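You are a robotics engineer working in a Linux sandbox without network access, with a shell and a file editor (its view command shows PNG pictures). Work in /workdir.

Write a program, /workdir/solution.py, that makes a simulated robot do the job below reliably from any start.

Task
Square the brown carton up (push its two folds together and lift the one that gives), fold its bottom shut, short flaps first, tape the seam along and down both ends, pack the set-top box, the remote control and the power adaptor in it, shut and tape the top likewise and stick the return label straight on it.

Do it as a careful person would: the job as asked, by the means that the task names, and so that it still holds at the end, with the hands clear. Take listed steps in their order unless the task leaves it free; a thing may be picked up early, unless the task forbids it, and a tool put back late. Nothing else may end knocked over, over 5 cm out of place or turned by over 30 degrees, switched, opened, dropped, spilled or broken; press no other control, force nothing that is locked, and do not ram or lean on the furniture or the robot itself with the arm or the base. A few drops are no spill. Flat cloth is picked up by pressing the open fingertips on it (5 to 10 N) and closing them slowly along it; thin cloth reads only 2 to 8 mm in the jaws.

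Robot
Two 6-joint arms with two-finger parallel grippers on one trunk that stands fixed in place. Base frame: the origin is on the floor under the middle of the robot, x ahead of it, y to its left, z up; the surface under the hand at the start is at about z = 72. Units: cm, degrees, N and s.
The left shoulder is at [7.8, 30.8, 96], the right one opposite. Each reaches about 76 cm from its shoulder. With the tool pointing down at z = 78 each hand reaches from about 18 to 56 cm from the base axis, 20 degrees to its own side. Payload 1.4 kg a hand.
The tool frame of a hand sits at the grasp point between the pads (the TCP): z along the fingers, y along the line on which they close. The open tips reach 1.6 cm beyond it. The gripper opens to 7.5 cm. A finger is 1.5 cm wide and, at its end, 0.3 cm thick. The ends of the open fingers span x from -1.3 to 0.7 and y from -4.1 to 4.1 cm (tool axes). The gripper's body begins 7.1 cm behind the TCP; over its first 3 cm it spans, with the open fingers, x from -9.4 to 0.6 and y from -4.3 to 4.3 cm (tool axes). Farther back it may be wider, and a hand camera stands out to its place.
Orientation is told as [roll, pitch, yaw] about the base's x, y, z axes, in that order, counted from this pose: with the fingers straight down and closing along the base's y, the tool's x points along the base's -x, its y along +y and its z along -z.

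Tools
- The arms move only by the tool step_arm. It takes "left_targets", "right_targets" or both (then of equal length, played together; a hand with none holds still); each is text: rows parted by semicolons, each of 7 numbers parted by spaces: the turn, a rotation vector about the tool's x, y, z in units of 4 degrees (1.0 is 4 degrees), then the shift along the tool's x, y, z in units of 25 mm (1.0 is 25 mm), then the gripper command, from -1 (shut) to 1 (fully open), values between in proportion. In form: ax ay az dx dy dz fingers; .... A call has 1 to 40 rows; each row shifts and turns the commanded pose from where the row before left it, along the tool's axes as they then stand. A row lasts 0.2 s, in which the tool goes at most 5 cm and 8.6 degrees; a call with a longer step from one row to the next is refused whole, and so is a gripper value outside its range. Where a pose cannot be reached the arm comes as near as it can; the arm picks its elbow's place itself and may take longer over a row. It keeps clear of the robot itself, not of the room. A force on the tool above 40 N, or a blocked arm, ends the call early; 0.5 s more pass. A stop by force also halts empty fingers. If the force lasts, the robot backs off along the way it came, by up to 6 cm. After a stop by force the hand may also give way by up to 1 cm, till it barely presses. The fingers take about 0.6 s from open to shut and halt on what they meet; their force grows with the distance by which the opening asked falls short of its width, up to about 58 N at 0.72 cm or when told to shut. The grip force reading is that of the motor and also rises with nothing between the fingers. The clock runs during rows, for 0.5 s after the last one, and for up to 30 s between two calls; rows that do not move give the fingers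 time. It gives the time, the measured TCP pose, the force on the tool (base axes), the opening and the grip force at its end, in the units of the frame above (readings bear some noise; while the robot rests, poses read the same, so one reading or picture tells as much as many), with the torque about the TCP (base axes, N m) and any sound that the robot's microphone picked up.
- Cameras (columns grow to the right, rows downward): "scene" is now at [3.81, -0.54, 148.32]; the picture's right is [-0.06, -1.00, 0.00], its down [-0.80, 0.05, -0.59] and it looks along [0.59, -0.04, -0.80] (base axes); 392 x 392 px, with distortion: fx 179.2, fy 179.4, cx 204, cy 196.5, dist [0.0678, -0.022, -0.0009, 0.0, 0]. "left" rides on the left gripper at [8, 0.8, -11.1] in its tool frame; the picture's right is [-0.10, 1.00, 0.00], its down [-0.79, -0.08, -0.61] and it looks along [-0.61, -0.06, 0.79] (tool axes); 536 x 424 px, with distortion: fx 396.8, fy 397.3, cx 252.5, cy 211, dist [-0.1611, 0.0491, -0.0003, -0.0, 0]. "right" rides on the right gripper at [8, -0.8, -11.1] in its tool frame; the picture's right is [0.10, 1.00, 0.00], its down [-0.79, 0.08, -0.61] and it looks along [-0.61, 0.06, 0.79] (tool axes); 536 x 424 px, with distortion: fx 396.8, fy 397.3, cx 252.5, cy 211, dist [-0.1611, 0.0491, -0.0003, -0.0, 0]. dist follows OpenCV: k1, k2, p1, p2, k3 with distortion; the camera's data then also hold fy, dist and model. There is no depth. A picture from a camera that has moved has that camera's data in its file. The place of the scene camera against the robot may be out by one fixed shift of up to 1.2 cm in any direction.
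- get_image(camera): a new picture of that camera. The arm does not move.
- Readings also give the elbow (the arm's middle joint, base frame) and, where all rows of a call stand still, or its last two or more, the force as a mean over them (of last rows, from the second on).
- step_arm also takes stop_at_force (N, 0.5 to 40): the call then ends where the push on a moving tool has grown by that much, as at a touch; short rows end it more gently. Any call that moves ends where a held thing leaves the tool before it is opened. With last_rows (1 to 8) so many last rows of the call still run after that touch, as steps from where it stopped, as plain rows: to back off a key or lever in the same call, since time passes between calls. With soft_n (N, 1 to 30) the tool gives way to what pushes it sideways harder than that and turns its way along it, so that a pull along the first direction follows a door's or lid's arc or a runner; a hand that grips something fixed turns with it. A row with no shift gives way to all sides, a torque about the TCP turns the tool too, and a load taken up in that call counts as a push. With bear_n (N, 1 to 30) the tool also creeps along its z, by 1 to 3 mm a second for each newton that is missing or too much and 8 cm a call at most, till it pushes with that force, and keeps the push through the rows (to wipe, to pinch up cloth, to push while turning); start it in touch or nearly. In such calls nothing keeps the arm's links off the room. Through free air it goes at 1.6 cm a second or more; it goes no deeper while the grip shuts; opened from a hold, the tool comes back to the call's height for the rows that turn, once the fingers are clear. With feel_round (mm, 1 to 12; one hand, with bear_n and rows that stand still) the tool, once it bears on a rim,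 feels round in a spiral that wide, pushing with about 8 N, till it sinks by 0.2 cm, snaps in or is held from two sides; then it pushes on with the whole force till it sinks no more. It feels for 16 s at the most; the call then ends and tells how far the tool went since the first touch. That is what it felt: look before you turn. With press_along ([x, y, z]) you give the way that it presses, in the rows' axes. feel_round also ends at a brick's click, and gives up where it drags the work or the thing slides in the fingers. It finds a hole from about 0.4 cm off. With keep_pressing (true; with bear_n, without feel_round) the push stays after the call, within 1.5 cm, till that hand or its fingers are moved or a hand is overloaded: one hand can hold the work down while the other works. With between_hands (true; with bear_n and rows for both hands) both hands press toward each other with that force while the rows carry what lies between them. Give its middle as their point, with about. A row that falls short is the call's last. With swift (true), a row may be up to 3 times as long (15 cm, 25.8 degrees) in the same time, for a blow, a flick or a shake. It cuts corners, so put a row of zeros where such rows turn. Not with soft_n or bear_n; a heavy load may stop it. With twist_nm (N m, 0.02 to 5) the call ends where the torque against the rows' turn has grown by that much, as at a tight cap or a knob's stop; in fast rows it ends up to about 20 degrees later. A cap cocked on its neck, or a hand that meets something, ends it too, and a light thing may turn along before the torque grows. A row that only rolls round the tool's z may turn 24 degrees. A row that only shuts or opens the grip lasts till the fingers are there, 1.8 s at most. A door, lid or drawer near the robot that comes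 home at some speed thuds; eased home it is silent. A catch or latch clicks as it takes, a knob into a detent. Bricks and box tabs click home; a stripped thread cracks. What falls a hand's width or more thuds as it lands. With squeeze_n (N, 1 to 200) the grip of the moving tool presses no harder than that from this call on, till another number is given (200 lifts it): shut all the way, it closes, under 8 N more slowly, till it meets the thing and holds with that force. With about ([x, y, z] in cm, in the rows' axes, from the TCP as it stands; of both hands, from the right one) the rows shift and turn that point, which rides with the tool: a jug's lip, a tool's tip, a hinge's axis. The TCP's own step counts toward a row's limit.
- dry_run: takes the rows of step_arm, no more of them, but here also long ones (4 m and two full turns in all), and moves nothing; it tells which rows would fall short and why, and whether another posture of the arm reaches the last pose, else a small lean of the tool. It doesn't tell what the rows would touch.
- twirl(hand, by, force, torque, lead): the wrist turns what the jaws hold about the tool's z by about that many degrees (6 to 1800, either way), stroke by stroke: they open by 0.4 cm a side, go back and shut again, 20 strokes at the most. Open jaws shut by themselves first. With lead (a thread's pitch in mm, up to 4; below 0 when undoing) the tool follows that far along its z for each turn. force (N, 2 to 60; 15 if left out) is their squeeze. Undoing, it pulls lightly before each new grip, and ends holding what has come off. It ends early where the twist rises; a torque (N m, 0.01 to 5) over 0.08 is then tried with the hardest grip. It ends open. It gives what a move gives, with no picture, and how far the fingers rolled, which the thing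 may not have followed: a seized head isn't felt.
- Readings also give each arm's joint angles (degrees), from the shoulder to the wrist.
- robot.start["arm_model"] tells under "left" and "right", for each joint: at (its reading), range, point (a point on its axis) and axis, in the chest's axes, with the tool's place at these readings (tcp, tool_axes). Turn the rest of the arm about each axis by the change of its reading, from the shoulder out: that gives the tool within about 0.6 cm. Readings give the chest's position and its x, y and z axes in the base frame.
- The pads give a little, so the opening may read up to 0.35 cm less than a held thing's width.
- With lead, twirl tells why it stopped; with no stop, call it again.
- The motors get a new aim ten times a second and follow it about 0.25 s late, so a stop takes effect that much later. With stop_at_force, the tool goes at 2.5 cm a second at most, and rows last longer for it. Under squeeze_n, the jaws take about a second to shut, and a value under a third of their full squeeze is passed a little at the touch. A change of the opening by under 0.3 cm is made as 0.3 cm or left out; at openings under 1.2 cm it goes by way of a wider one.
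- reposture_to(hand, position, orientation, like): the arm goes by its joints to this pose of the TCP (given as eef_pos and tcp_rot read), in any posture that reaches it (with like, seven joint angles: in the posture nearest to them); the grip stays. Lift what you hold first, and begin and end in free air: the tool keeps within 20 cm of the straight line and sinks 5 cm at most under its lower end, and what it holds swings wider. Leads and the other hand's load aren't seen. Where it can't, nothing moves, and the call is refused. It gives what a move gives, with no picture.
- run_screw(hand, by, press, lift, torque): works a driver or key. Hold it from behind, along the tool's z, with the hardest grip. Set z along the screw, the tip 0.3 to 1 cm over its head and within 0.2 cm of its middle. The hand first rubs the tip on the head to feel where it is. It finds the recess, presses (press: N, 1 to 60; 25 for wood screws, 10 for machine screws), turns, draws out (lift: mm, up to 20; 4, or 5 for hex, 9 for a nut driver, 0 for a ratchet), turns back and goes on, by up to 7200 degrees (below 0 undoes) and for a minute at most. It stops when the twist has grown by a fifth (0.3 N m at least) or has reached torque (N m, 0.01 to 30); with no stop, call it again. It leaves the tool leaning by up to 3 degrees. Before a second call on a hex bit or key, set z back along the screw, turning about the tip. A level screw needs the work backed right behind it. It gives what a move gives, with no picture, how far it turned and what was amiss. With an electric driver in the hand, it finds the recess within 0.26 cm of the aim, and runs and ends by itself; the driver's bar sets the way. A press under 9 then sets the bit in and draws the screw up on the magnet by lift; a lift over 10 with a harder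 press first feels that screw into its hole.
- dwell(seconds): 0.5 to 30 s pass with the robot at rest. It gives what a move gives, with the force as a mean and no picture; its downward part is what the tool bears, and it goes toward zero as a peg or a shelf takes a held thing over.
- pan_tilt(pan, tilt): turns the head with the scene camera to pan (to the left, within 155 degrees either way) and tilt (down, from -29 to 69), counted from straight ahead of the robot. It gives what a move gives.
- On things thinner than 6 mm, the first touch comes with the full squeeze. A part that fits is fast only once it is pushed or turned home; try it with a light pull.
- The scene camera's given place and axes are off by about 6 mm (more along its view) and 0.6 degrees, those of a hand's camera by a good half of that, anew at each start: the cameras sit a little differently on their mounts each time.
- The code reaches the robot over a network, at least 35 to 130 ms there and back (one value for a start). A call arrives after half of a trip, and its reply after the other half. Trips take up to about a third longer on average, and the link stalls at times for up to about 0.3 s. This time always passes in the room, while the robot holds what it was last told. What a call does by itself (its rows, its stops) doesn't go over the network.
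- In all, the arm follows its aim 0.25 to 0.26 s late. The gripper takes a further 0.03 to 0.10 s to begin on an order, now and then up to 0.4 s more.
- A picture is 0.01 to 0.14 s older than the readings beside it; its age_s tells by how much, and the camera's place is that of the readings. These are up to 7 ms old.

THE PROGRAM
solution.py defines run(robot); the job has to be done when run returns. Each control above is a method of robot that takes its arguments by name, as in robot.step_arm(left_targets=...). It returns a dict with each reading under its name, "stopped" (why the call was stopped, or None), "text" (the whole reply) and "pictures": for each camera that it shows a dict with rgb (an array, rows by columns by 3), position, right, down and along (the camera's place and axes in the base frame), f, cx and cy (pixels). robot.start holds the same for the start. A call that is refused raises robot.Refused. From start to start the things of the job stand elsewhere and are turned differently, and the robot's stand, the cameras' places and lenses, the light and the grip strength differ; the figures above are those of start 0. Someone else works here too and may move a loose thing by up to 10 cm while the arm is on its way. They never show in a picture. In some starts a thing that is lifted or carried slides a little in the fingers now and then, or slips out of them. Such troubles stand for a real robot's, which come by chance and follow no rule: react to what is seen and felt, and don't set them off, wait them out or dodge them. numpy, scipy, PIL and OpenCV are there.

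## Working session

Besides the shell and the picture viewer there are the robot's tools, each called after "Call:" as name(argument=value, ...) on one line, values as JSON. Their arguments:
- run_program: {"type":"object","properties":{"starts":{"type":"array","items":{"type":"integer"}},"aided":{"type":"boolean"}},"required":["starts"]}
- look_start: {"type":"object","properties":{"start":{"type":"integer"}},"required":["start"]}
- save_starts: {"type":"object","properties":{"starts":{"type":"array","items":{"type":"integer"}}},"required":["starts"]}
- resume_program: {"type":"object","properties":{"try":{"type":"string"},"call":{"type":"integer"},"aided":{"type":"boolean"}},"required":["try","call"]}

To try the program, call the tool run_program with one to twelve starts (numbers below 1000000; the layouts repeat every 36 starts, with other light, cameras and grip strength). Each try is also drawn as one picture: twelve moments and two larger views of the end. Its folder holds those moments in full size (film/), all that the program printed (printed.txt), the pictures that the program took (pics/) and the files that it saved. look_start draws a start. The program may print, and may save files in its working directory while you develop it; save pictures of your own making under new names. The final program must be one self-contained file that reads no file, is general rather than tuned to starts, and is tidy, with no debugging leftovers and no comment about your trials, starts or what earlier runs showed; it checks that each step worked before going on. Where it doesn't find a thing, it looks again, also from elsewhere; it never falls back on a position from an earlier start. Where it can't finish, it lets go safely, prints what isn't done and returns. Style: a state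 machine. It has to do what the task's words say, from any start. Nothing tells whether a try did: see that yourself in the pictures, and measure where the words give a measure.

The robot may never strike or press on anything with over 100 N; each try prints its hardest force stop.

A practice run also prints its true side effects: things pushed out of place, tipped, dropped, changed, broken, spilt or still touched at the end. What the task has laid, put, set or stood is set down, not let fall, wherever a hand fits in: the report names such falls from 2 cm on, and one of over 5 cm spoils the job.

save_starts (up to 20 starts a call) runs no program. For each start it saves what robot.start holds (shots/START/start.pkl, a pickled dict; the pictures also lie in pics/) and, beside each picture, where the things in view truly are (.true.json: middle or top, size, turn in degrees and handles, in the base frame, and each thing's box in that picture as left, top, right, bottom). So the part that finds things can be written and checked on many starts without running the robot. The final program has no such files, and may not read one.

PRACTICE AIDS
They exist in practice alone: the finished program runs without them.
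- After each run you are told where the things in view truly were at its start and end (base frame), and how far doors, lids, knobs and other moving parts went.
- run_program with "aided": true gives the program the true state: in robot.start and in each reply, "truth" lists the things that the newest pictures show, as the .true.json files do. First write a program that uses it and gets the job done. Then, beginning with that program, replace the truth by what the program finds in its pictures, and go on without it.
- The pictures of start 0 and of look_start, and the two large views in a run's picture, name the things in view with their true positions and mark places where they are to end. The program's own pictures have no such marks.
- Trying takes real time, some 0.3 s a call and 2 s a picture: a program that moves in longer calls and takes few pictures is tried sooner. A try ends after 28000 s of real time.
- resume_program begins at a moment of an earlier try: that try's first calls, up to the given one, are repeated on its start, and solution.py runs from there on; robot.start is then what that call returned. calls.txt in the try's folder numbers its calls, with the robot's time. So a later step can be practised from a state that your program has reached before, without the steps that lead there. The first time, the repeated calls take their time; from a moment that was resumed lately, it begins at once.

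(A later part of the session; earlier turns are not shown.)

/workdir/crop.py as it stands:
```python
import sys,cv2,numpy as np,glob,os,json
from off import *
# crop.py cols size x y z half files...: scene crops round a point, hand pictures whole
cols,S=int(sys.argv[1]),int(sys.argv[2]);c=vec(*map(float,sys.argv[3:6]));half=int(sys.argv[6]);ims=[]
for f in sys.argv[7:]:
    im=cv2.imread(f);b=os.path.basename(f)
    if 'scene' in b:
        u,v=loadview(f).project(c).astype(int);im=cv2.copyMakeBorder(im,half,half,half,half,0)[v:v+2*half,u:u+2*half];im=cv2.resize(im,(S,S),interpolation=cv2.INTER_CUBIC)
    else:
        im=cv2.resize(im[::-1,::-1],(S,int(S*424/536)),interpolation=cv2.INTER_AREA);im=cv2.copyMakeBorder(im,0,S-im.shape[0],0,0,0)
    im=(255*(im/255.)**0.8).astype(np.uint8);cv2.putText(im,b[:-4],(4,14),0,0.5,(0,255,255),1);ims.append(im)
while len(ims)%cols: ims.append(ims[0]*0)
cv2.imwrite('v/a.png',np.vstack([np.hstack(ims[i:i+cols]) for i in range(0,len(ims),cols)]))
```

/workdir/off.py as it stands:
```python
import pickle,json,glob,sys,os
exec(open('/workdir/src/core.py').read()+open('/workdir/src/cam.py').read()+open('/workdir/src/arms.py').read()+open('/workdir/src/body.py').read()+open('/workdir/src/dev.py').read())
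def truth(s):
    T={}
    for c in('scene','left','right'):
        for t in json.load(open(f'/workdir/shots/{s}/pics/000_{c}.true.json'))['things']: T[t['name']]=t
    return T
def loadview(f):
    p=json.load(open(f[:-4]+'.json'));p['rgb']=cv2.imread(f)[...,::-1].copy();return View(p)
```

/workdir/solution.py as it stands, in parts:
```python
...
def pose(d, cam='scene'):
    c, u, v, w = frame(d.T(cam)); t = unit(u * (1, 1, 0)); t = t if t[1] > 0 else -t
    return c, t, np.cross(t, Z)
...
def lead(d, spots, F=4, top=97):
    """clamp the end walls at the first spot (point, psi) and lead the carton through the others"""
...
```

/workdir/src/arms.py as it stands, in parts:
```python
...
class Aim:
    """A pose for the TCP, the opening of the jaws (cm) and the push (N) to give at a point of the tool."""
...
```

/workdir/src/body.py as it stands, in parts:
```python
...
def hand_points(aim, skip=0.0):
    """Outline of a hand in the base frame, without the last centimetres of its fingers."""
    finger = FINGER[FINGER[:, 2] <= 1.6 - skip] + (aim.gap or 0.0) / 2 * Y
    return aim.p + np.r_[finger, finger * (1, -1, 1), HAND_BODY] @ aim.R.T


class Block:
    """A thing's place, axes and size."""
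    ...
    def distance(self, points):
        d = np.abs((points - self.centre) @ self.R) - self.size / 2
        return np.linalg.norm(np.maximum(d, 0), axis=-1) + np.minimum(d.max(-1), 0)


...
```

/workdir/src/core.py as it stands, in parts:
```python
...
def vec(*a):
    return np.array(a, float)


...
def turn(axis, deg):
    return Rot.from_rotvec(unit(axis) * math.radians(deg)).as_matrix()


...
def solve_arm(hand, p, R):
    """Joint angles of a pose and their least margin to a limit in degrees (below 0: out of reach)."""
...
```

```bash
cd /workdir; cat > /tmp/a.py <<'E'
from off import *
from scipy.optimize import differential_evolution
D=pickle.load(open('runs/038_start14/k.pkl','rb'))
bad=np.array(['meet' in d[3] for d in D])
def links(h,p,R):
    q=solve_arm(h,p,R)[0];q1,q2,q4,q5=q[:4];B=turn(Z,q1)
    e=2*X+turn(Y,q2)@vec(0,0,26.4);w=e+turn(Y,q2+q4)@vec(-6,0,24.5);w2=w+turn(Y,q2+q4+q5)@vec(0,0,7.4)
    P=vec(6,-30,96)+np.array([e,w,w2])@B.T
    return P*(1,-1,1) if h=='left' else P
F=[];H=[]
for (h,p,R,_) in D:
    a=Aim(p,R,7.5);hp=hand_points(a);L=links(h,p,R);H.append(np.r_[hp,L[1:]])
    i=hp[:,0].argmin();F.append(np.r_[hp[i],L[2],p,solve_arm(h,p,R)[0]])
F=np.array(F);H=np.array(H)
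for lo in range(8,34,2):
    m=(F[:,0]>=lo)&(F[:,0]<lo+2);print(lo,m.sum(),bad[m].sum())
def sc(x): return Block((0,0,x[2]),np.eye(3),(2*x[0],2*x[1],2*x[3])).distance(H).min(1)-x[4]
def loss(x):
    s=sc(x);return np.log1p(np.exp(np.where(bad,s,-s)*2)).sum()
r=differential_evolution(loss,[(0,30),(0,35),(60,120),(0,50),(0,20)],maxiter=25,popsize=8,seed=0);s=sc(r.x);print(r.x,r.fun,((s<0)!=bad).sum())
o=np.argsort(-s*bad)[:10]
for i in o: print(D[i][0],'%.1f'%s[i],F[i].round())
E
python - < /tmp/a.py
```

```text
8 42 21
10 56 18
12 57 15
14 50 13
16 51 3
18 58 0
20 52 0
22 58 0
24 58 0
26 50 0
28 36 0
30 25 0
32 16 0
[ 0.   34.26 73.46  1.03 17.48] 97.65812118512851 29
right 5.7 [  9. -30. 100.  22. -26. 106.  21. -30.  90.  14. -26. 143.  53.  99.  -7.]
right 3.5 [  3. -21. 109.   7. -24. 110.  19. -23.  97.  76. -61. 146.  70. 144.  66.]
left 2.9 [  9.  26.  95.  15.  20. 106.  24.  26.  93.  49. -36. 150.  45. 141.  32.]
right 2.6 [  3. -26.  96.   9. -28. 109.  18. -30.  94.  31. -74. 151.  67. 122.  48.]
right 2.3 [  8. -30. 101.  13. -30. 104.  26. -29.  94.   3. -81. 168.  29.  98.  34.]
left 1.4 [ 11.  29.  92.  24.  36.  90.  22.  20.  84. -18.  24. 148.  32.  29.  -1.]
left 1.3 [  4.  27. 104.   8.  25. 106.  22.  24.  96.  65. -75. 158.  51. 146.  55.]
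left 0.9 [ 15.  -7.  84.  24.  -7.  96.  30.  -1.  81.  64.  44.  87.  60. 133.  90.]
right 0.8 [16. -0. 84. 30. -0. 89. 25. -3. 73. 51. 48. 99. 43. 92. 46.]
left 0.7 [ 10.  18.  90.  16.  13. 103.  25.  16.  89.  60. -19. 150.  21. 131.  22.]
```

```bash
cd /workdir; ls runs/034_start14/pics | grep png | tail -12 | tr '\n' ' '; tail -3 runs/035_start14/printed.txt; ls runs/035_start14/pics | grep png| tr '\n' ' '; python crop.py 3 500 45 -15 84 45 runs/034_start14/pics/205_left.png runs/034_start14/pics/206_right.png $(ls runs/035_start14/pics/*scene.png | tail -1)
```

```text
189_left.png 205_left.png 206_right.png 208_scene.png 209_scene.png 222_scene.png 223_scene.png 224_scene.png 238_scene.png    6 0.4 10.7 1.2 | 0.8 -11.3 0.7 c[44.7 -14.4 77.6] yaw-89 ut1 tip-91 kb=90 kt=1 fb=90 ft=-0 lb=90 lt=1 lw=89 rt=1 
    c[44.5 -14.6 77.0] yaw-89 ut0 tip-90 kb=90 kt=1 ft=-0 lb=90 lt=1 lw=89 rb=90 rt=1 
MARK upright 203
224_scene.png 225_scene.png 226_scene.png 241_scene.png 
```

View /workdir/v/a.png

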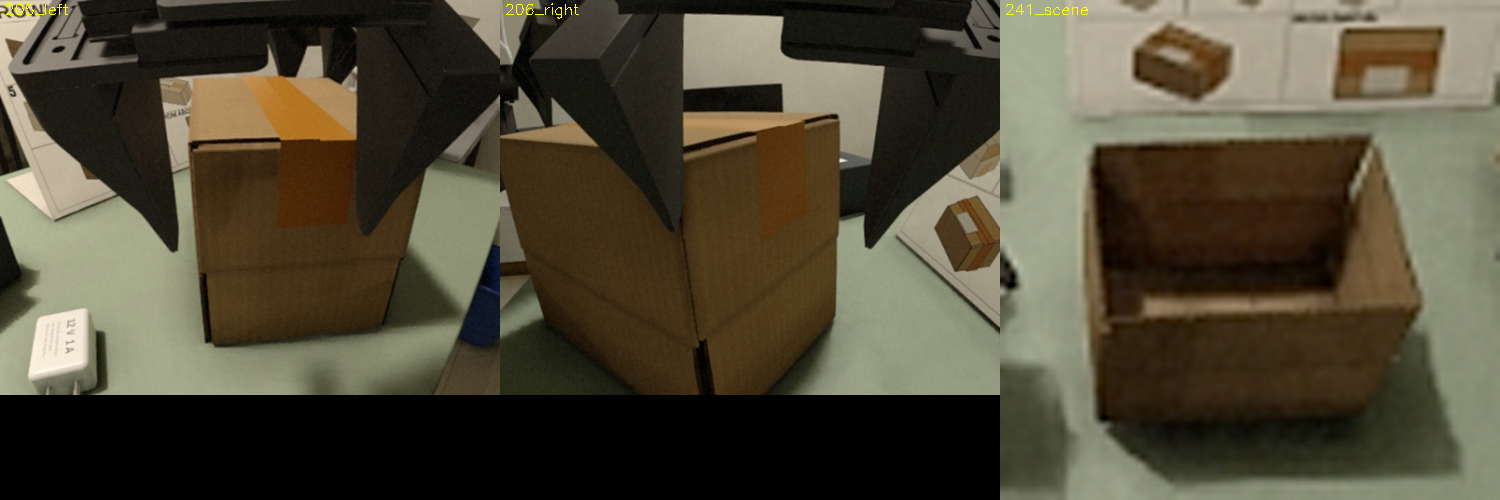

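```bash
cd /workdir; mkdir -p old && cp -r src ex old/ ; cat s1.py | head -40; python - <<'E'
from off import *
s=pickle.load(open('shots/14/start.pkl','rb'));print({k:(v if k!='rgb' else 0) for k,v in s['pictures']['left'].items()})
for k in range(0,36,5):
    s=pickle.load(open(f'shots/{k}/start.pkl','rb'));print(s['head pan, tilt'],s['left_eef_pos'],s['right_eef_pos'],s['left_tcp_rot'],s['chest position'],s['pictures']['scene']['f'],s['pictures']['left']['f'],s['pictures']['scene']['rgb'].shape,s['pictures']['left']['rgb'].shape)
E
```

```text
from off import *
exec(open('ex/lib.py').read())
def links(hand,aim):
    q=solve_arm(hand,aim.p,aim.R)[0];q1,q2,q4,q5=q[:4]
    a=2*X;b=a+turn(Y,q2)@vec(0,0,26.4);c=b+turn(Y,q2+q4)@vec(-6,0,0);c2=c+turn(Y,q2+q4)@vec(0,0,24.5);w=c2+turn(Y,q2+q4+q5)@vec(0,0,7.4)
    P=np.r_[np.linspace(a,b,6),np.linspace(c,c2,8),[w]]@turn(Z,q1).T+vec(6,-30,96)
    return P@MIRROR if hand=='left' else P
GUN=np.array([(a,-1.7,0,1.8) for a in np.arange(-14,-2,2.5)]+[(3.3,.8,0,5.5),(9,-2.5,0,3.2),(13.5,-4.5,0,2.7)])
HS=np.array([(-.3,0,.8,.8),(-.8,0,-1,1.3),(-1.6,0,-3,2.2),(-2,0,-6,3),(-6.5,0,-6.5,3),(-2,2.5,-8.5,2.8),(-2,-2.5,-8.5,2.8),(-7,2.5,-8.5,2.8),(-7,-2.5,-8.5,2.8),(-4.4,0,-13,4),(-4.4,0,-17,4),(8,0,-11.1,2),(4,0,-13,1)])
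def balls(hand,aim,G=None):
    B=np.r_[np.c_[links(hand,aim),np.full(15,4.2)],np.c_[aim.p+HS[:,:3]@aim.R.T,HS[:,3]]]
    if G is not None: B=np.r_[B,np.c_[G[0]+(GUN[:,:3]-ROLLER)@G[1].T,GUN[:,3]]]
    return B
def gp(p,t,th,al):
    th=math.radians(th);a=-(Z*math.cos(th)+t*math.sin(th));b=-(t*math.cos(th)-Z*math.sin(th));G=np.column_stack([a,b,np.cross(a,b)])
    z=-Z*math.cos(math.radians(al))+X*math.sin(math.radians(al))
    return Aim(p+G@(vec(-5,-1.7,-.3)-ROLLER),G@axes(z,X)),(p,G)
def gap(A,B): return (np.linalg.norm(A[:,None,:3]-B[:,:3],axis=-1)-A[:,None,3]-B[:,3]).min()
if __name__=='__main__':
  for rim in (89.4,82):
   for al in (0,25):
    for c in ((44,-15),(47,-22),(50,-28),(54,-20)):
      o=''
      for psi in (75,90,105,120,135,150):
        t=turn(Z,psi)@X;n=np.cross(t,Z);top=vec(*c,rim)
        way=[gp(top+s*t+z*Z,t,th,al) for s,z,th in((-12.4,-5,-5),(-12,2,-5),(4,1.2,10),(11,1.2,30),(12.4,0,45),(12.4,-5,48),(13.5,-6,25))]
        m=min(margin('right',a) for a,_ in way)
        if m<-3: o+=' | %d m%d'%(psi,m);continue
        RB=np.vstack([balls('right',a,G) for a,G in way[2:]]);best=(-99,)
        for s in(-8,0,8):
          for k in(-5.5,5.5):
            for yaw in range(-120,31,30):
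              for pit in(20,40,60,75):
                for ro in (0,90,-90):
                  a=tip_at(top+s*t+k*n,turn(Z,yaw)@turn(Y,-pit)@turn(Z,ro)@DOWN)
                  if margin('left',a)<3: continue
                  if Block(top-9*Z,turn(Z,psi),(22,15.4,18)).distance(hand_points(a,3)).min()<0.3: continue
                  g=gap(balls('left',a),RB)
                  if g>best[0]: best=(round(g,1),s,k,yaw,pit,ro)
        o+=' | %d m%d %s'%(psi,m,' '.join(map(str,best)))
{'position': array([ 22.35,  14.61, 109.83]), 'right': array([0.1 , 1.  , 0.01]), 'down': array([ 0.78, -0.08,  0.62]), 'along': array([ 0.61, -0.06, -0.79]), 'f': 396.8, 'cx': 252.5, 'cy': 211.0, 'fy': 397.3, 'dist': array([-0.16,  0.05, -0.  , -0.  ,  0.  ]), 'model': 'radial', 'age_s': 0.015, 'rgb': 0}
[-3.6, 53.5] [29.37, 41.82, 98.23] [34.12, -19.84, 93.65] [0.9, -0.1, 0.2] [-0.01, -0.0, 96.01] 179.2 396.8 (392, 392, 3) (424, 536, 3)
[-9.8, 56.1] [29.26, 41.61, 99.32] [30.6, -24.93, 96.3] [0.4, 0.0, 0.2] [0.03, 0.01, 95.98] 181.3 396.8 (392, 392, 3) (424, 536, 3)
[4.3, 64.4] [25.51, 46.77, 101.03] [35.32, -17.68, 93.66] [0.7, 0.0, 0.0] [0.01, 0.0, 96.0] 180.0 396.8 (392, 392, 3) (424, 536, 3)
[-9.1, 51.2] [30.37, 13.65, 99.88] [31.09, -12.32, 99.88] [-0.5, -0.1, -0.2] [0.0, 0.03, 96.02] 176.3 396.8 (392, 392, 3) (424, 536, 3)
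[-2.4, 61.1] [36.31, 47.54, 93.78] [37.39, -23.51, 93.58] [0.8, -0.4, 0.2] [0.01, 0.0, 96.03] 179.9 396.8 (392, 392, 3) (424, 536, 3)
[12.6, 45.7] [33.73, 51.84, 93.51] [34.83, -17.8, 93.64] [0.7, 0.0, 0.2] [-0.0, -0.0, 96.01] 162.3 396.8 (392, 392, 3) (424, 536, 3)
[3.3, 53.0] [36.08, 15.98, 93.61] [30.14, -14.07, 95.72] [0.2, -0.4, -0.3] [0.01, -0.02, 95.99] 187.8 396.8 (392, 392, 3) (424, 536, 3)
[-10.1, 63.1] [37.89, 43.98, 93.67] [31.87, -23.07, 100.37] [0.9, -0.4, 0.2] [-0.01, 0.01, 96.0] 181.9 396.8 (392, 392, 3) (424, 536, 3)
```

```bash
cd /workdir; cat > src/core.py <<'E'
"""Erects, fills, tapes and labels a carton with two soft arms. Units: cm, degrees, N."""
import itertools
import math

import cv2
import numpy as np
from scipy.optimize import least_squares
from scipy.sparse.csgraph import dijkstra
from scipy.spatial.distance import cdist
from scipy.spatial.transform import Rotation

# ---------------------------------------------------------------- geometry

X, Y, Z = np.eye(3)
DOWN = np.diag([-1.0, 1.0, -1.0])
TABLE = 72.0


class Trouble(Exception):
    """A step did not come out as it should."""


def vec(*values):
    return np.array(values, float)


def norm(v):
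    return math.sqrt(np.dot(v, v))


def unit(v):
    return np.asarray(v, float) / (norm(v) + 1e-12)


def level(v, z=0.0):
    return vec(v[0], v[1], z)


def wrap(angle, period=360.0):
    return (angle + period / 2) % period - period / 2


def heading(angle):
    return vec(math.cos(math.radians(angle)), math.sin(math.radians(angle)), 0)


def bearing(v):
    return math.degrees(math.atan2(v[1], v[0]))


def from_rotvec(v):
    return cv2.Rodrigues(np.radians(v))[0]


def rotvec(R):
    return np.degrees(Rotation.from_matrix(R).as_rotvec())


def turn(axis, angle):
    return from_rotvec(unit(axis) * angle)


def axes(z, x):
    """Tool frame with the fingers along z and the camera's side towards x."""
    z = unit(z)
    x = unit(np.asarray(x, float) - np.dot(x, z) * z)
    return np.column_stack([x, np.cross(z, x), z])


def best_of(options, scores, enough=np.inf):
    """The option whose worst score is highest, and that score; scores(option) yields them one by one."""
    best, top = None, -np.inf
    for option in options:
        worst = np.inf
        for score in scores(option):
            worst = min(worst, score)
            if worst <= top:
                break
        if worst > top:
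            best, top = option, worst
            if top >= enough:
                break
    return best, top


class Block:
    """A box in the room: its middle, axes and size."""

    CORNERS = np.array(list(itertools.product((-0.5, 0.5), repeat=3)))
    FACES = [(0, 1, 3, 2), (4, 5, 7, 6), (0, 1, 5, 4), (2, 3, 7, 6), (0, 2, 6, 4), (1, 3, 7, 5)]

    def __init__(self, centre, size, R=np.eye(3)):
        self.centre, self.size, self.R = np.asarray(centre, float), np.asarray(size, float), R

    @classmethod
    def between(cls, low, high):
        return cls(np.add(low, high) / 2, np.subtract(high, low))

    @property
    def yaw(self):
        return bearing(self.R[:, 0])

    def placed(self, origin, R):
        return Block(origin + R @ self.centre, self.size, R @ self.R)

    def faces(self):
        return (self.centre + (self.CORNERS * self.size) @ self.R.T)[self.FACES, :]

    def balls(self, step=2.0):
        """Points on the faces, as balls of no radius."""
        grid = np.array(list(itertools.product(*[np.linspace(-0.5, 0.5, max(2, round(s / step) + 1)) for s in self.size])))
        points = self.centre + (grid[np.abs(grid).max(1) > 0.499] * self.size) @ self.R.T
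        return np.c_[points, np.zeros(len(points))]

    def gaps(self, balls):
        """How far each ball (x, y, z, radius) lies outside."""
        d = np.abs((balls[:, :3] - self.centre) @ self.R) - self.size / 2
        return np.sqrt((np.maximum(d, 0) ** 2).sum(1)) + np.minimum(d.max(1), 0) - balls[:, 3]


def placed(balls, origin, R):
    return np.c_[origin + balls[:, :3] @ R.T, balls[:, 3]]


def clearance(balls, blocks):
    return min((float(block.gaps(balls).min()) for block in blocks), default=99.0)


def apart(a, b):
    return float((cdist(a[:, :3], b[:, :3]) - a[:, 3:] - b[:, 3]).min())


# ---------------------------------------------------------------- the arms' build

SIDE = {"left": 1.0, "right": -1.0}
OTHER = {"left": "right", "right": "left"}
LIMITS = np.array([[-148, 173], [-88, 118], [2, 175], [-88, 88], [2, 178], [-118, 118]], float)
SHOULDER = vec(6, -30, 96)
MIRROR = np.diag([1.0, -1.0, 1.0])
TOOL_ZERO = np.array([[1.0, 0, 0], [0, 0, 1], [0, -1, 0]])
UPPER_ARM, FOREARM, WRIST = 26.4, math.hypot(6.0, 24.5), 7.4
FOREARM_BEND = math.degrees(math.atan2(6.0, 24.5))
TIP = vec(-0.3, 0, 1.6)


def shoulder(hand):
    return SHOULDER * (1, -SIDE[hand], 1)


def solve_arm(hand, p, R):
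    """The six joint angles of a pose and their least margin to a limit in degrees (below 0: out of reach)."""
    if hand == "left":
        p, R = MIRROR @ p, MIRROR @ R @ MIRROR
    w = p - 16.63 * R[:, 2] - 4.4 * R[:, 0] - SHOULDER
    swing = math.atan2(w[1], w[0])
    c, s = math.cos(swing), math.sin(swing)
    M = np.array([[c, s, 0], [-s, c, 0], [0, 0, 1]]) @ R @ TOOL_ZERO.T
    pitch = math.atan2(M[0, 1], M[2, 1])
    r, h = math.hypot(w[0], w[1]) - 2.0 - WRIST * math.sin(pitch), w[2] - WRIST * math.cos(pitch)
    d = math.hypot(r, h)
    bend = math.acos(max(-1.0, min(1.0, (d * d - UPPER_ARM ** 2 - FOREARM ** 2) / (2 * UPPER_ARM * FOREARM))))
    lift = math.degrees(math.atan2(r, h) - math.atan2(FOREARM * math.sin(bend), UPPER_ARM + FOREARM * math.cos(bend)))
    elbow = math.degrees(bend) + FOREARM_BEND
    q = vec(math.degrees(swing), lift, elbow, wrap(math.degrees(pitch) - lift - elbow),
            math.degrees(math.acos(max(-1.0, min(1.0, M[1, 1])))), math.degrees(math.atan2(M[1, 0], -M[1, 2])))
    return q, float(min((q - LIMITS[:, 0]).min(), (LIMITS[:, 1] - q).min(), 6.0 * (UPPER_ARM + FOREARM - d)))


def arm_joints(hand, q):
    """Where the shoulder, the elbow, its outer corner and the two wrist joints lie."""
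    swing, a, b, c = np.radians((q[0], q[1], q[1] + q[2], q[1] + q[2] + q[3]))
    r, h = np.cumsum([(2.0, 0.0), (UPPER_ARM * math.sin(a), UPPER_ARM * math.cos(a)), (-6 * math.cos(b), 6 * math.sin(b)),
                      (24.5 * math.sin(b), 24.5 * math.cos(b)), (WRIST * math.sin(c), WRIST * math.cos(c))], 0).T
    return shoulder(hand) + np.c_[r * math.cos(swing), -SIDE[hand] * r * math.sin(swing), h]


def arm_pose(hand, q):
    """Pose of the TCP at these joint angles."""
    R = turn(Z, q[0]) @ turn(Y, q[1] + q[2] + q[3]) @ turn(X, q[4]) @ turn(Y, q[5]) @ TOOL_ZERO
    if hand == "left":
        R = MIRROR @ R @ MIRROR
    return arm_joints(hand, q)[-1] + 16.63 * R[:, 2] + 4.4 * R[:, 0], R


def jacobian(hand, q):
    """Shift (cm) and turn (degrees) of the TCP for each degree of each joint."""
    p, R = arm_pose(hand, q)
    moved = [arm_pose(hand, q + 0.01 * e) for e in np.eye(6)]
    return np.array([np.r_[p2 - p, rotvec(R2 @ R.T)] for p2, R2 in moved]).T / 0.01


class Aim:
    """A pose for the TCP, the opening of the jaws, and the push to give at a point of the tool."""

    def __init__(self, p, R, gap=None, push=(0, 0, 0), at=TIP):
        self.p, self.R, self.gap = np.asarray(p, float), R, gap
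        self.push, self.at = np.asarray(push, float), np.asarray(at, float)

    @property
    def tip(self):
        return self.p + self.R @ TIP

    @property
    def point(self):
        return self.p + self.R @ self.at

    def but(self, shift=(0, 0, 0), gap=None, push=None):
        return Aim(self.p + shift, self.R, self.gap if gap is None else gap, self.push if push is None else push, self.at)

    def slack(self, shift=(0, 0, 0), gap=None):
        return self.but(shift, gap, (0, 0, 0))

    def towards(self, other, share):
        R = self.R @ from_rotvec(share * rotvec(self.R.T @ other.R))
        p = (1 - share) * (self.p + self.R @ other.at) + share * other.point - R @ other.at
        return Aim(p, R, other.gap, (1 - share) * self.push + share * other.push, other.at)


def tip_at(point, R, gap=0.0, push=(0, 0, 0)):
    return Aim(np.asarray(point, float) - R @ TIP, R, gap, push)


def margin(hand, aim):
    return solve_arm(hand, aim.p, aim.R)[1]
E
cat > src/body.py <<'E'


# ---------------------------------------------------------------- room for the arms

def finger_balls():
    depth = np.arange(0, 7.4, 1.2)
    back, thick = np.interp(depth, (0, 5.5, 7.3), (-1.2, -4.5, -9)), np.interp(depth, (0, 2, 7), (0.3, 0.7, 3))
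    return np.array([(x, y, 1.6 - d, 0) for d, b, t in zip(depth, back, thick)
                     for x in np.linspace(b, 0.7, round((0.7 - b) / 2) + 1) for y in (0, t)])


FINGER = finger_balls()
HAND_BODY = np.r_[Block.between((-9.4, -5, -10), (0.6, 5, -7.1)).balls(3.0),
                  Block.between((6.7, -2, -12.6), (9.5, 2, -9.8)).balls(3.0),
                  np.linspace((-4.4, 0, -13, 3.8), (-4.4, 0, -17, 3.8), 2), np.linspace((0, 0, -16, 0.5), (6, 0, -12.5, 0.5), 4)]
LINK_RADIUS = 4.2
LEVERS = np.radians((55, 55, 42, 24, 20, 12))
TRUNK = Block.between((-30, -36, 0), (17.5, 36, 112))
TABLE_TOP = Block.between((-200, -200, 0), (200, 200, TABLE))
NOTHING = np.zeros((0, 4))


def hand_balls(aim, skip=0.0, held=NOTHING):
    """Outline of a hand and of what it holds, without the last centimetres of its fingers."""
    finger = FINGER[FINGER[:, 2] <= 1.6 - skip] + (0, (aim.gap or 0.0) / 2, 0, 0)
    return placed(np.r_[finger, finger * (1, -1, 1, 1), HAND_BODY, held], aim.p, aim.R)


def link_balls(hand, q):
    joints = arm_joints(hand, q)
    points = np.r_[np.linspace(joints[0], joints[1], 5)[2:], np.linspace(joints[2], joints[3], 6), joints[4:]]
    return np.c_[points, np.full(len(points), LINK_RADIUS)]


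def arm_balls(hand, aim, held=NOTHING):
    return np.r_[hand_balls(aim, held=held), link_balls(hand, solve_arm(hand, aim.p, aim.R)[0])]


def room(hand, aim, blocks, touched=(), held=NOTHING, other=None):
    """What a pose has to spare: from the joints' limits, from things, from the other arm and, beyond the
    fingertips, from what they touch."""
    q, reach = solve_arm(hand, aim.p, aim.R)
    spare = min(reach / 5 - 0.4, 2.5)
    if spare < -0.4:
        return spare - 3
    own, links = hand_balls(aim, held=held), link_balls(hand, q)
    spare = min(spare, TRUNK.gaps(own).min() + 1, clearance(np.r_[own, links], blocks) - 0.3)
    if spare > -1 and len(touched):
        balls = np.r_[hand_balls(aim, 2.0), links]
        scale = 8 / np.minimum(np.abs((balls[:, :3] - aim.tip) @ aim.R[:, 2]) + (balls[:, 3] > 0) * 8 + 0.1, 8)
        spare = min(spare, *((block.gaps(balls) * scale).min() for block in touched))
    if spare > -1 and other is not None:
        spare = min(spare, apart(np.r_[own, links], other) - 1.5)
    return float(spare)


def postures(hand, point, tilts=range(0, 76, 8), rolls=(0, 45, -45, 90, -90)):
    """Tool frames for a hand at a point: every lean of the fingers, with a few rolls about them."""
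    back = unit(level(shoulder(hand) - point))
    upright = axes(-Z, back)
    for tilt in tilts:
        for way in np.arange(0, 360, max(12, 500 / (tilt + 1))):
            leaning = turn(turn(Z, way) @ np.cross(Z, back), tilt) @ upright
            for roll in rolls:
                yield leaning @ turn(Z, roll)


def rest_aim(hand):
    """Beside the table, out of the head camera's sight."""
    return Aim(*arm_pose(hand, vec(-48, 8, 98, 72, 90, 0)))


def find_way(hand, start, goal, spare):
    """Joint angles to swing through from one aim to another; spare(aim) tells the room at a pose."""
    ends = [solve_arm(hand, aim.p, aim.R)[0] for aim in (start, goal)]
    tight = [spare(start), spare(goal)]

    def free(q):
        aim = Aim(*arm_pose(hand, q), start.gap)
        need = min(1.8, *(s - 0.3 + 0.06 * np.abs(q - end) @ LEVERS for s, end in zip(tight, ends)))
        return spare(aim) >= need

    def passable(a, b):
        count = math.ceil(np.abs(a - b) @ LEVERS / 3.5) + 1
        return all(free(a + (b - a) * k / count) for k in sorted(range(1, count), key=lambda k: -(k & -k)))

    if passable(*ends):
        return ends[1:]
    rest = rest_aim(hand)
    seeds = ends + [solve_arm(hand, rest.p, rest.R)[0]]
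    for aim, away in itertools.product((start, goal), (5, 11)):
        seeds += [solve_arm(hand, aim.p + away * way, aim.R)[0] for way in (Z, -aim.R[:, 2], unit(Z - aim.R[:, 2]))]
    nodes, known, rng = ends + [q for q in seeds[2:] if free(q)], {}, np.random.default_rng(0)
    for spread in (8, 14, 22, 30):
        guesses = rng.dirichlet(np.full(len(seeds), 0.15), 45) @ seeds + rng.normal(0, spread, (45, 6)) - (0, spread, 0, 0, 0, 0)
        nodes += [q for q in guesses if free(q)]
        cost = cdist(nodes * LEVERS, nodes * LEVERS) + 6
        for (i, j), good in known.items():
            cost[i, j] = cost[j, i] = cost[i, j] * good
        for _ in range(70):
            before, path = dijkstra(cost, indices=0, return_predecessors=True)[1], [1]
            while path[0] > 0:
                path.insert(0, before[path[0]])
            if path[0] < 0:
                break
            for i, j in zip(path, path[1:]):
                if (i, j) not in known:
                    known[i, j] = passable(nodes[i], nodes[j])
                if not known[i, j]:
                    cost[i, j] = cost[j, i] = 0
                    break
            else:
                return [nodes[i] for i in path[1:]]
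    raise Trouble(f"no free way for the {hand} arm")
E
cat > src/arms.py <<'E'


# ---------------------------------------------------------------- moving the arms

STIFFNESS = vec(78, 78, 78, 10, 10, 10)
FRICTION_LAG = vec(0.25, 0.7, 0.5, 0.45, 0.45, 0.4)
SAFE_LOW, SAFE_HIGH = LIMITS[:, 0] + vec(1, 1, 16, 0.7, 3, 1), LIMITS[:, 1] - vec(1, 1, 1, 0.7, 3, 1)
WIDEST = 7.5


class Load:
    """What a hand holds, in its tool frame: outline, weight and centre of mass."""

    def __init__(self, balls=NOTHING, weight=0.0, middle=TIP):
        self.balls, self.weight, self.middle = balls, weight, middle


class Arms:
    """Moves the soft arms: makes up for the joints' offsets and friction, and bends the command for a wanted push."""

    def __init__(self, robot):
        self.robot, self.reply, self.heard = robot, robot.start, ""
        self.offset = {hand: np.zeros(6) for hand in SIDE}
        self.trim = {hand: np.zeros(6) for hand in SIDE}
        self.load = {hand: Load() for hand in SIDE}
        self.gap = {hand: min(WIDEST, self.opening(hand)) for hand in SIDE}
        self.sent, self.aim, self.lead, self.last_q = {}, {}, {}, {}
        for hand in SIDE:
            self.resync(hand)

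    def reading(self, hand):
        R = Rotation.from_euler("xyz", self.reply[hand + "_tcp_rot"], degrees=True).as_matrix() @ DOWN
        return vec(*self.reply[hand + "_eef_pos"]), R

    def angles(self, hand):
        return solve_arm(hand, *self.reading(hand))[0] + self.offset[hand]

    def now(self, hand):
        return Aim(*arm_pose(hand, self.angles(hand)), self.opening(hand), at=self.aim[hand].at if hand in self.aim else TIP)

    def opening(self, hand):
        return float(self.reply[hand + "_opening"])

    def balls(self, hand):
        return arm_balls(hand, self.now(hand), self.load[hand].balls)

    def resync(self, hand):
        """Takes up the measured pose as the one to go on from."""
        self.sent[hand], self.aim[hand] = self.reading(hand), self.now(hand).but(gap=self.gap[hand])
        self.last_q[hand], self.lead[hand] = self.angles(hand), np.zeros(6)

    def command(self, hand, aim):
        q = np.clip(solve_arm(hand, aim.p, aim.R)[0], SAFE_LOW - 3, SAFE_HIGH + 3)
        self.lead[hand] = np.clip(self.lead[hand] + 2.0 * (q - self.last_q[hand]), -FRICTION_LAG, FRICTION_LAG)
        self.last_q[hand] = q
        bend, load = 0.0, self.load[hand]
        if aim.push.any() or load.weight:
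            torque = np.cross(aim.R @ aim.at, aim.push) + np.cross(aim.R @ load.middle, load.weight * Z)
            wrench = 0.01 * np.r_[np.degrees(aim.push + load.weight * Z), torque]
            bend = np.degrees(jacobian(hand, q).T @ wrench / STIFFNESS)
        return arm_pose(hand, np.clip(q - self.offset[hand] + self.lead[hand] + self.trim[hand] + bend, SAFE_LOW, SAFE_HIGH))

    def play(self, steps, **options):
        """Runs equally long lists of aims; False if the robot stopped early."""
        rows = {hand: [] for hand in steps}
        for aims in zip(*steps.values()):
            goal = {hand: self.command(hand, aim) for hand, aim in zip(steps, aims)}
            parts = max(math.ceil(max(norm(p - self.sent[hand][0]) / 4.8, norm(rotvec(self.sent[hand][1].T @ R)) / 8.3, 0.1))
                        for hand, (p, R) in goal.items())
            for hand, aim in zip(steps, aims):
                (p0, R0), (p, R) = self.sent[hand], goal[hand]
                if aim.gap is not None:
                    self.gap[hand] = aim.gap
                spin = rotvec(R0.T @ R) / parts
                for k in range(parts):
                    shift = (R0 @ from_rotvec(spin * k)).T @ (p - p0) / parts
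                    rows[hand].append(" ".join("%.5f" % v for v in (*spin / 4, *shift / 2.5, 2 * self.gap[hand] / WIDEST - 1)))
                self.sent[hand], self.aim[hand] = (p, R), aim.but(gap=self.gap[hand])
        for first in range(0, len(next(iter(rows.values()))), 40):
            targets = {hand + "_targets": "; ".join(r[first:first + 40]) for hand, r in rows.items()}
            self.reply = self.robot.step_arm(**targets, **options)
            self.heard += "".join(line for line in self.reply["text"].splitlines() if "heard" in line)
            if self.reply["stopped"] or "out of reach" in self.reply["text"]:
                for hand in steps:
                    self.resync(hand)
                return False
        return True

    def move(self, ways, speed=3.0, spin=7.0, hold=0, **options):
        """Straight moves through one or more aims for each hand; speed and spin are those of one row."""
        ways = {hand: way if isinstance(way, list) else [way] for hand, way in ways.items()}
        steps, before = {hand: [] for hand in ways}, dict(self.aim)
        for aims in zip(*ways.values()):
            count = max(math.ceil(max(norm(aim.p - before[hand].p) / speed, norm(rotvec(before[hand].R.T @ aim.R)) / spin,
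                                      norm(aim.push - before[hand].push) / 3.0, 0.1)) for hand, aim in zip(ways, aims))
            for hand, aim in zip(ways, aims):
                steps[hand] += [before[hand].towards(aim, k / count) for k in range(1, count + 1)]
                before[hand] = aim
        return self.play({hand: s + s[-1:] * hold for hand, s in steps.items()}, **options)

    def swing_steps(self, hand, way, goal, speed=4.0):
        """The aims of a move by the joints, with a short halt at each corner."""
        steps, q0 = [], self.last_q[hand]
        for q1 in way:
            poses = [arm_pose(hand, q0 + (q1 - q0) * k / 8) for k in range(9)]
            count = math.ceil(8 / speed * max(max(norm(p1 - p0), norm(rotvec(R0.T @ R1)) / 1.9, 0.01)
                                              for (p0, R0), (p1, R1) in zip(poses, poses[1:])))
            steps += [Aim(*arm_pose(hand, q0 + (q1 - q0) * min(k / count, 1))) for k in range(1, count + 2)]
            q0 = q1
        return steps[:-1] + [goal]

    def settle(self, *hands, tolerance=0.2, tries=3):
        """Corrects what is left between the aims and the measured poses, in free air."""
        for _ in range(tries):
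            off = [hand for hand in hands if norm(self.now(hand).point - self.aim[hand].point) > tolerance]
            if not off:
                return
            for hand in off:
                error = np.clip(self.last_q[hand] - self.angles(hand), -3, 3)
                wanted = np.where(np.abs(error) > 0.12, np.sign(error) * FRICTION_LAG, self.lead[hand])
                turned = np.abs(wanted - self.lead[hand]) > FRICTION_LAG
                self.trim[hand] = np.clip(self.trim[hand] + np.where(turned, 0.6, 0.9) * error, -4, 4)
                self.lead[hand] = np.where(turned, 0.6 * wanted, self.lead[hand])
            self.play({hand: [self.aim[hand]] for hand in off})

    def grip(self, hand, gap, **options):
        return self.play({hand: [self.aim[hand].but(gap=gap)] * 4}, **options)

    def dwell(self, seconds):
        self.reply = self.robot.dwell(seconds=seconds)

    def travel(self, goals, blocks):
        """Swings the hands to their aims, round the blocks and round each other."""
        stands = {hand: self.balls(hand) for hand in SIDE}
        steps = {}
        for hand, goal in goals.items():
            held, other = self.load[hand].balls, stands[OTHER[hand]]
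            start = self.aim[hand].but(gap=self.opening(hand))
            way = find_way(hand, start, goal.but(gap=start.gap), lambda aim: room(hand, aim, blocks, held=held, other=other))
            steps[hand] = self.swing_steps(hand, way, goal)
            stands[hand] = arm_balls(hand, goal, held)
        longest = max(map(len, steps.values()))
        together = {hand: s + s[-1:] * (longest - len(s)) for hand, s in steps.items()}
        if len(steps) == 2 and all(apart(*(arm_balls(hand, together[hand][k], self.load[hand].balls) for hand in SIDE)) > 5
                                   for k in range(0, longest, 2)):
            arrived = self.play(together)
        else:
            arrived = all(self.play({hand: s}) for hand, s in steps.items())
        if not arrived:
            raise Trouble("an arm was stopped on its way")
E
cat > src/cam.py <<'E'


# ---------------------------------------------------------------- pictures

class View:
    """A picture with its camera; the columns of R are the picture's right, its down and the line of sight."""

    def __init__(self, picture):
        self.rgb = np.asarray(picture["rgb"]).astype(np.float32)
        self.at = np.asarray(picture["position"], float)
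        u, _, vt = np.linalg.svd(np.column_stack([picture["right"], picture["down"], picture["along"]]))
        self.R = u @ vt
        self.K = np.array([[picture["f"], 0, picture["cx"]], [0, picture.get("fy", picture["f"]), picture["cy"]], [0, 0, 1.0]])
        self.dist = np.asarray(picture.get("dist", np.zeros(5)), float)

    def project(self, points):
        c = (np.asarray(points, float) - self.at) @ self.R
        depth = np.maximum(c[..., 2], 1e-3)
        x, y = np.clip(c[..., 0] / depth, -1.4, 1.4), np.clip(c[..., 1] / depth, -1.4, 1.4)
        k1, k2, p1, p2 = self.dist[:4]
        r2 = x * x + y * y
        gain = 1 + k1 * r2 + k2 * r2 * r2
        u = x * gain + 2 * p1 * x * y + p2 * (r2 + 2 * x * x)
        v = y * gain + p1 * (r2 + 2 * y * y) + 2 * p2 * x * y
        return np.stack([self.K[0, 0] * u + self.K[0, 2], self.K[1, 1] * v + self.K[1, 2]], -1)

    def rays(self, pixels):
        flat = cv2.undistortPoints(np.asarray(pixels, float).reshape(-1, 1, 2), self.K, self.dist).reshape(-1, 2)
        rays = np.c_[flat, np.ones(len(flat))] @ self.R.T
        return rays / np.linalg.norm(rays, axis=1, keepdims=True)

    def on_level(self, pixels, z):
        rays = self.rays(pixels)
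        return self.at + rays * ((z - self.at[2]) / rays[:, 2:3])

    def plane(self, origin, u, v, size, step, image=None):
        """The picture laid onto a plane: pixel (row, col) lies at origin + step * (col * u + row * v)."""
        rows, cols = np.mgrid[0:int(size[1] / step), 0:int(size[0] / step)]
        px = self.project(origin + step * (cols[..., None] * u + rows[..., None] * v)).astype(np.float32)
        return cv2.remap(self.rgb if image is None else image, px[..., 0], px[..., 1], cv2.INTER_LINEAR)
E
cat > src/dev.py <<'E'


import pickle, base64, time, io
np.set_printoptions(precision=2, suppress=True, linewidth=200)
def f1(v): return ' '.join('%.1f' % x for x in np.ravel(v))
def to_rpy(R): return Rotation.from_matrix(R @ DOWN).as_euler("xyz", degrees=True)
def frame(T):
    g = lambda n: T.get('brown carton ' + n if n else 'brown carton')
    u = next(vec(*g(n)['axis']) * s for n, s in (('back bottom flap', 1), ('front bottom flap', -1), ('back top flap', -1), ('front top flap', 1)) if g(n))
    v = next(-vec(*g(n)['axis']) for n in ('left wall', 'back wall', 'right wall') if g(n))
    u = unit(u); v = unit(v - (v @ u) * u); w = np.cross(u, v)
    cs = [vec(*g(n)['centre']) + o for n, o in (('left wall', 10.85 * u), ('right wall', -10.85 * u)) if g(n)] or [vec(*g(n)['centre']) + o for n, o in (('back wall', -7.6 * w), ('', 7.6 * w)) if g(n)]
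    return np.mean(cs, 0), u, v, w
E
cat > off.py <<'E'
import pickle,json,glob,sys,os
for _f in open('/workdir/parts').read().split()+['dev']: exec(compile(open(f'/workdir/src/{_f}.py').read(),f'src/{_f}.py','exec'))
def truth(s):
    T={}
    for c in('scene','left','right'):
        for t in json.load(open(f'/workdir/shots/{s}/pics/000_{c}.true.json'))['things']: T[t['name']]=t
    return T
def loadview(f):
    p=json.load(open(f[:-4]+'.json'));p['rgb']=cv2.imread(f)[...,::-1].copy();return View(p)
E
echo "core body arms cam" > parts
cat > mk.sh <<'E'
#!/bin/bash
# mk.sh ex/file.py [run:mark]
(for f in $(cat parts) dev; do cat src/$f.py; done; cat $1) > solution.py
if [ -n "$2" ]; then f=$(ls runs/${2%%:*}*/mark_${2##*:}.pkl); echo "RESUME = '$(base64 -w0 $f)'" >> solution.py; grep -h "MARK ${2##*:} " $(dirname $f)/printed.txt; fi
E
python - <<'E'
from off import *
import time
for h in SIDE:
    a=rest_aim(h);print(a.p,to_rpy(a.R),room(h,a,[TABLE_TOP]))
s=pickle.load(open('shots/14/start.pkl','rb'))
class R_: start=s
A=Arms(R_);print(A.angles('left'),s['left_joint angles'],A.now('left').p,s['left_eef_pos'],arm_joints('left',A.angles('left')),s['left_elbow'])
B=[TABLE_TOP,Block((45,-15,84.5),(15.4,22,25))]
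t=time.time()
for i in range(100): room('left',a,B)
g=tip_at(vec(45,-2,76),turn(X,-40)@DOWN);t=time.time()
w=find_way('left',rest_aim('left'),g,lambda a:room('left',a,B));print(len(w),time.time()-t)
t=time.time();w=find_way('right',tip_at(vec(45,-28,76),turn(X,40)@DOWN),tip_at(vec(45,-5,99),turn(Y,-40)@DOWN),lambda a:room('right',a,B));print(w,time.time()-t)
E
```

```text
[24.28 50.3  96.99] [-0. -2. 48.] 2.5
[ 24.28 -50.3   96.99] [  0.  -2. -48.] 2.5
[29.43 12.78 88.63 78.38 90.23 29.33] [29.4, 12.8, 0.0, 88.6, 78.4, 90.3, 29.3] [30.49 13.79 98.73] [30.49, 13.79, 98.73] [[  7.74  29.02  96.  ]
 [ 12.83  26.15 121.75]
 [ 13.86  25.57 127.63]
 [ 34.78  13.77 122.78]
 [ 34.8   13.75 115.38]] [12.8, 26.1, 121.72]
1 0.016163110733032227
[array([-4.98, 14.26, 73.15, 67.65, 96.69,  0.47]), array([ 39.41,  17.95,  84.23,  44.86, 114.09,  32.19])] 0.08810567855834961
```

```bash
cd /workdir; cat > ex/c1.py <<'E'
def mount(robot, hand):
    v = View(robot.start['pictures'][hand]); A = Arms(robot); p, R = A.reading(hand)
    return R.T @ (v.at - p), R.T @ v.R
def look_aim(mount, eye, target, roll):
    along = unit(target - eye); right = unit(np.cross(Z, along))
    C = turn(along, roll) @ np.column_stack([right, np.cross(along, right), along]) @ turn(X, -9)
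    R = C @ mount[1].T
    return Aim(eye - R @ mount[0], R, 7.5)
def run(robot):
    A = Arms(robot); B = [Block.between((0, -99, 0), (200, 99, 80)), Block.between((72, -60, 0), (200, 20, 110))]
    M = {h: mount(robot, h) for h in SIDE}
    A.travel({h: rest_aim(h) for h in SIDE}, B); robot.pan_tilt(pan=-18, tilt=58)
    r = robot.get_image(camera='scene'); T = {t['name']: t for t in r['truth']}; out = {'T': T, 'scene': r['pictures']['scene'], 'looks': [], 'M': M}
    t = T['brown carton inside']; u = heading(t['yaw']); c = level(t['top'], 73) + 4.2 * np.cross(Z, u) + 7.5 * u
    rng = np.random.default_rng(0)
    for h in SIDE:
        found = []
        for _ in range(3000):
            az = bearing(shoulder(h) - c) + rng.uniform(-80, 80); el = math.radians(rng.uniform(35, 85))
            a = look_aim(M[h], c + rng.uniform(27, 40) * (heading(az) * math.cos(el) + Z * math.sin(el)), c, rng.uniform(-70, 70))
            if margin(h, a) > 8 and room(h, a, B, other=A.balls(OTHER[h])) > 1.5: found.append(a)
            if len(found) == 60: break
        Q = np.array([solve_arm(h, a.p, a.R)[0] for a in found]); pick = [0]
        while len(pick) < 8: pick.append(int(cdist(Q, Q[pick]).min(1).argmax()))
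        print(h, len(found), _)
        for k in sorted(pick, key=lambda k: Q[k, 5]):
            A.travel({h: found[k]}, B); r = robot.get_image(camera=h)
            out['looks'].append((h, A.reading(h), r['pictures'][h]))
        A.travel({h: rest_aim(h)}, B)
    pickle.dump(out, open('c.pkl', 'wb'))
E
./mk.sh ex/c1.py
```

```text
(no output)
```

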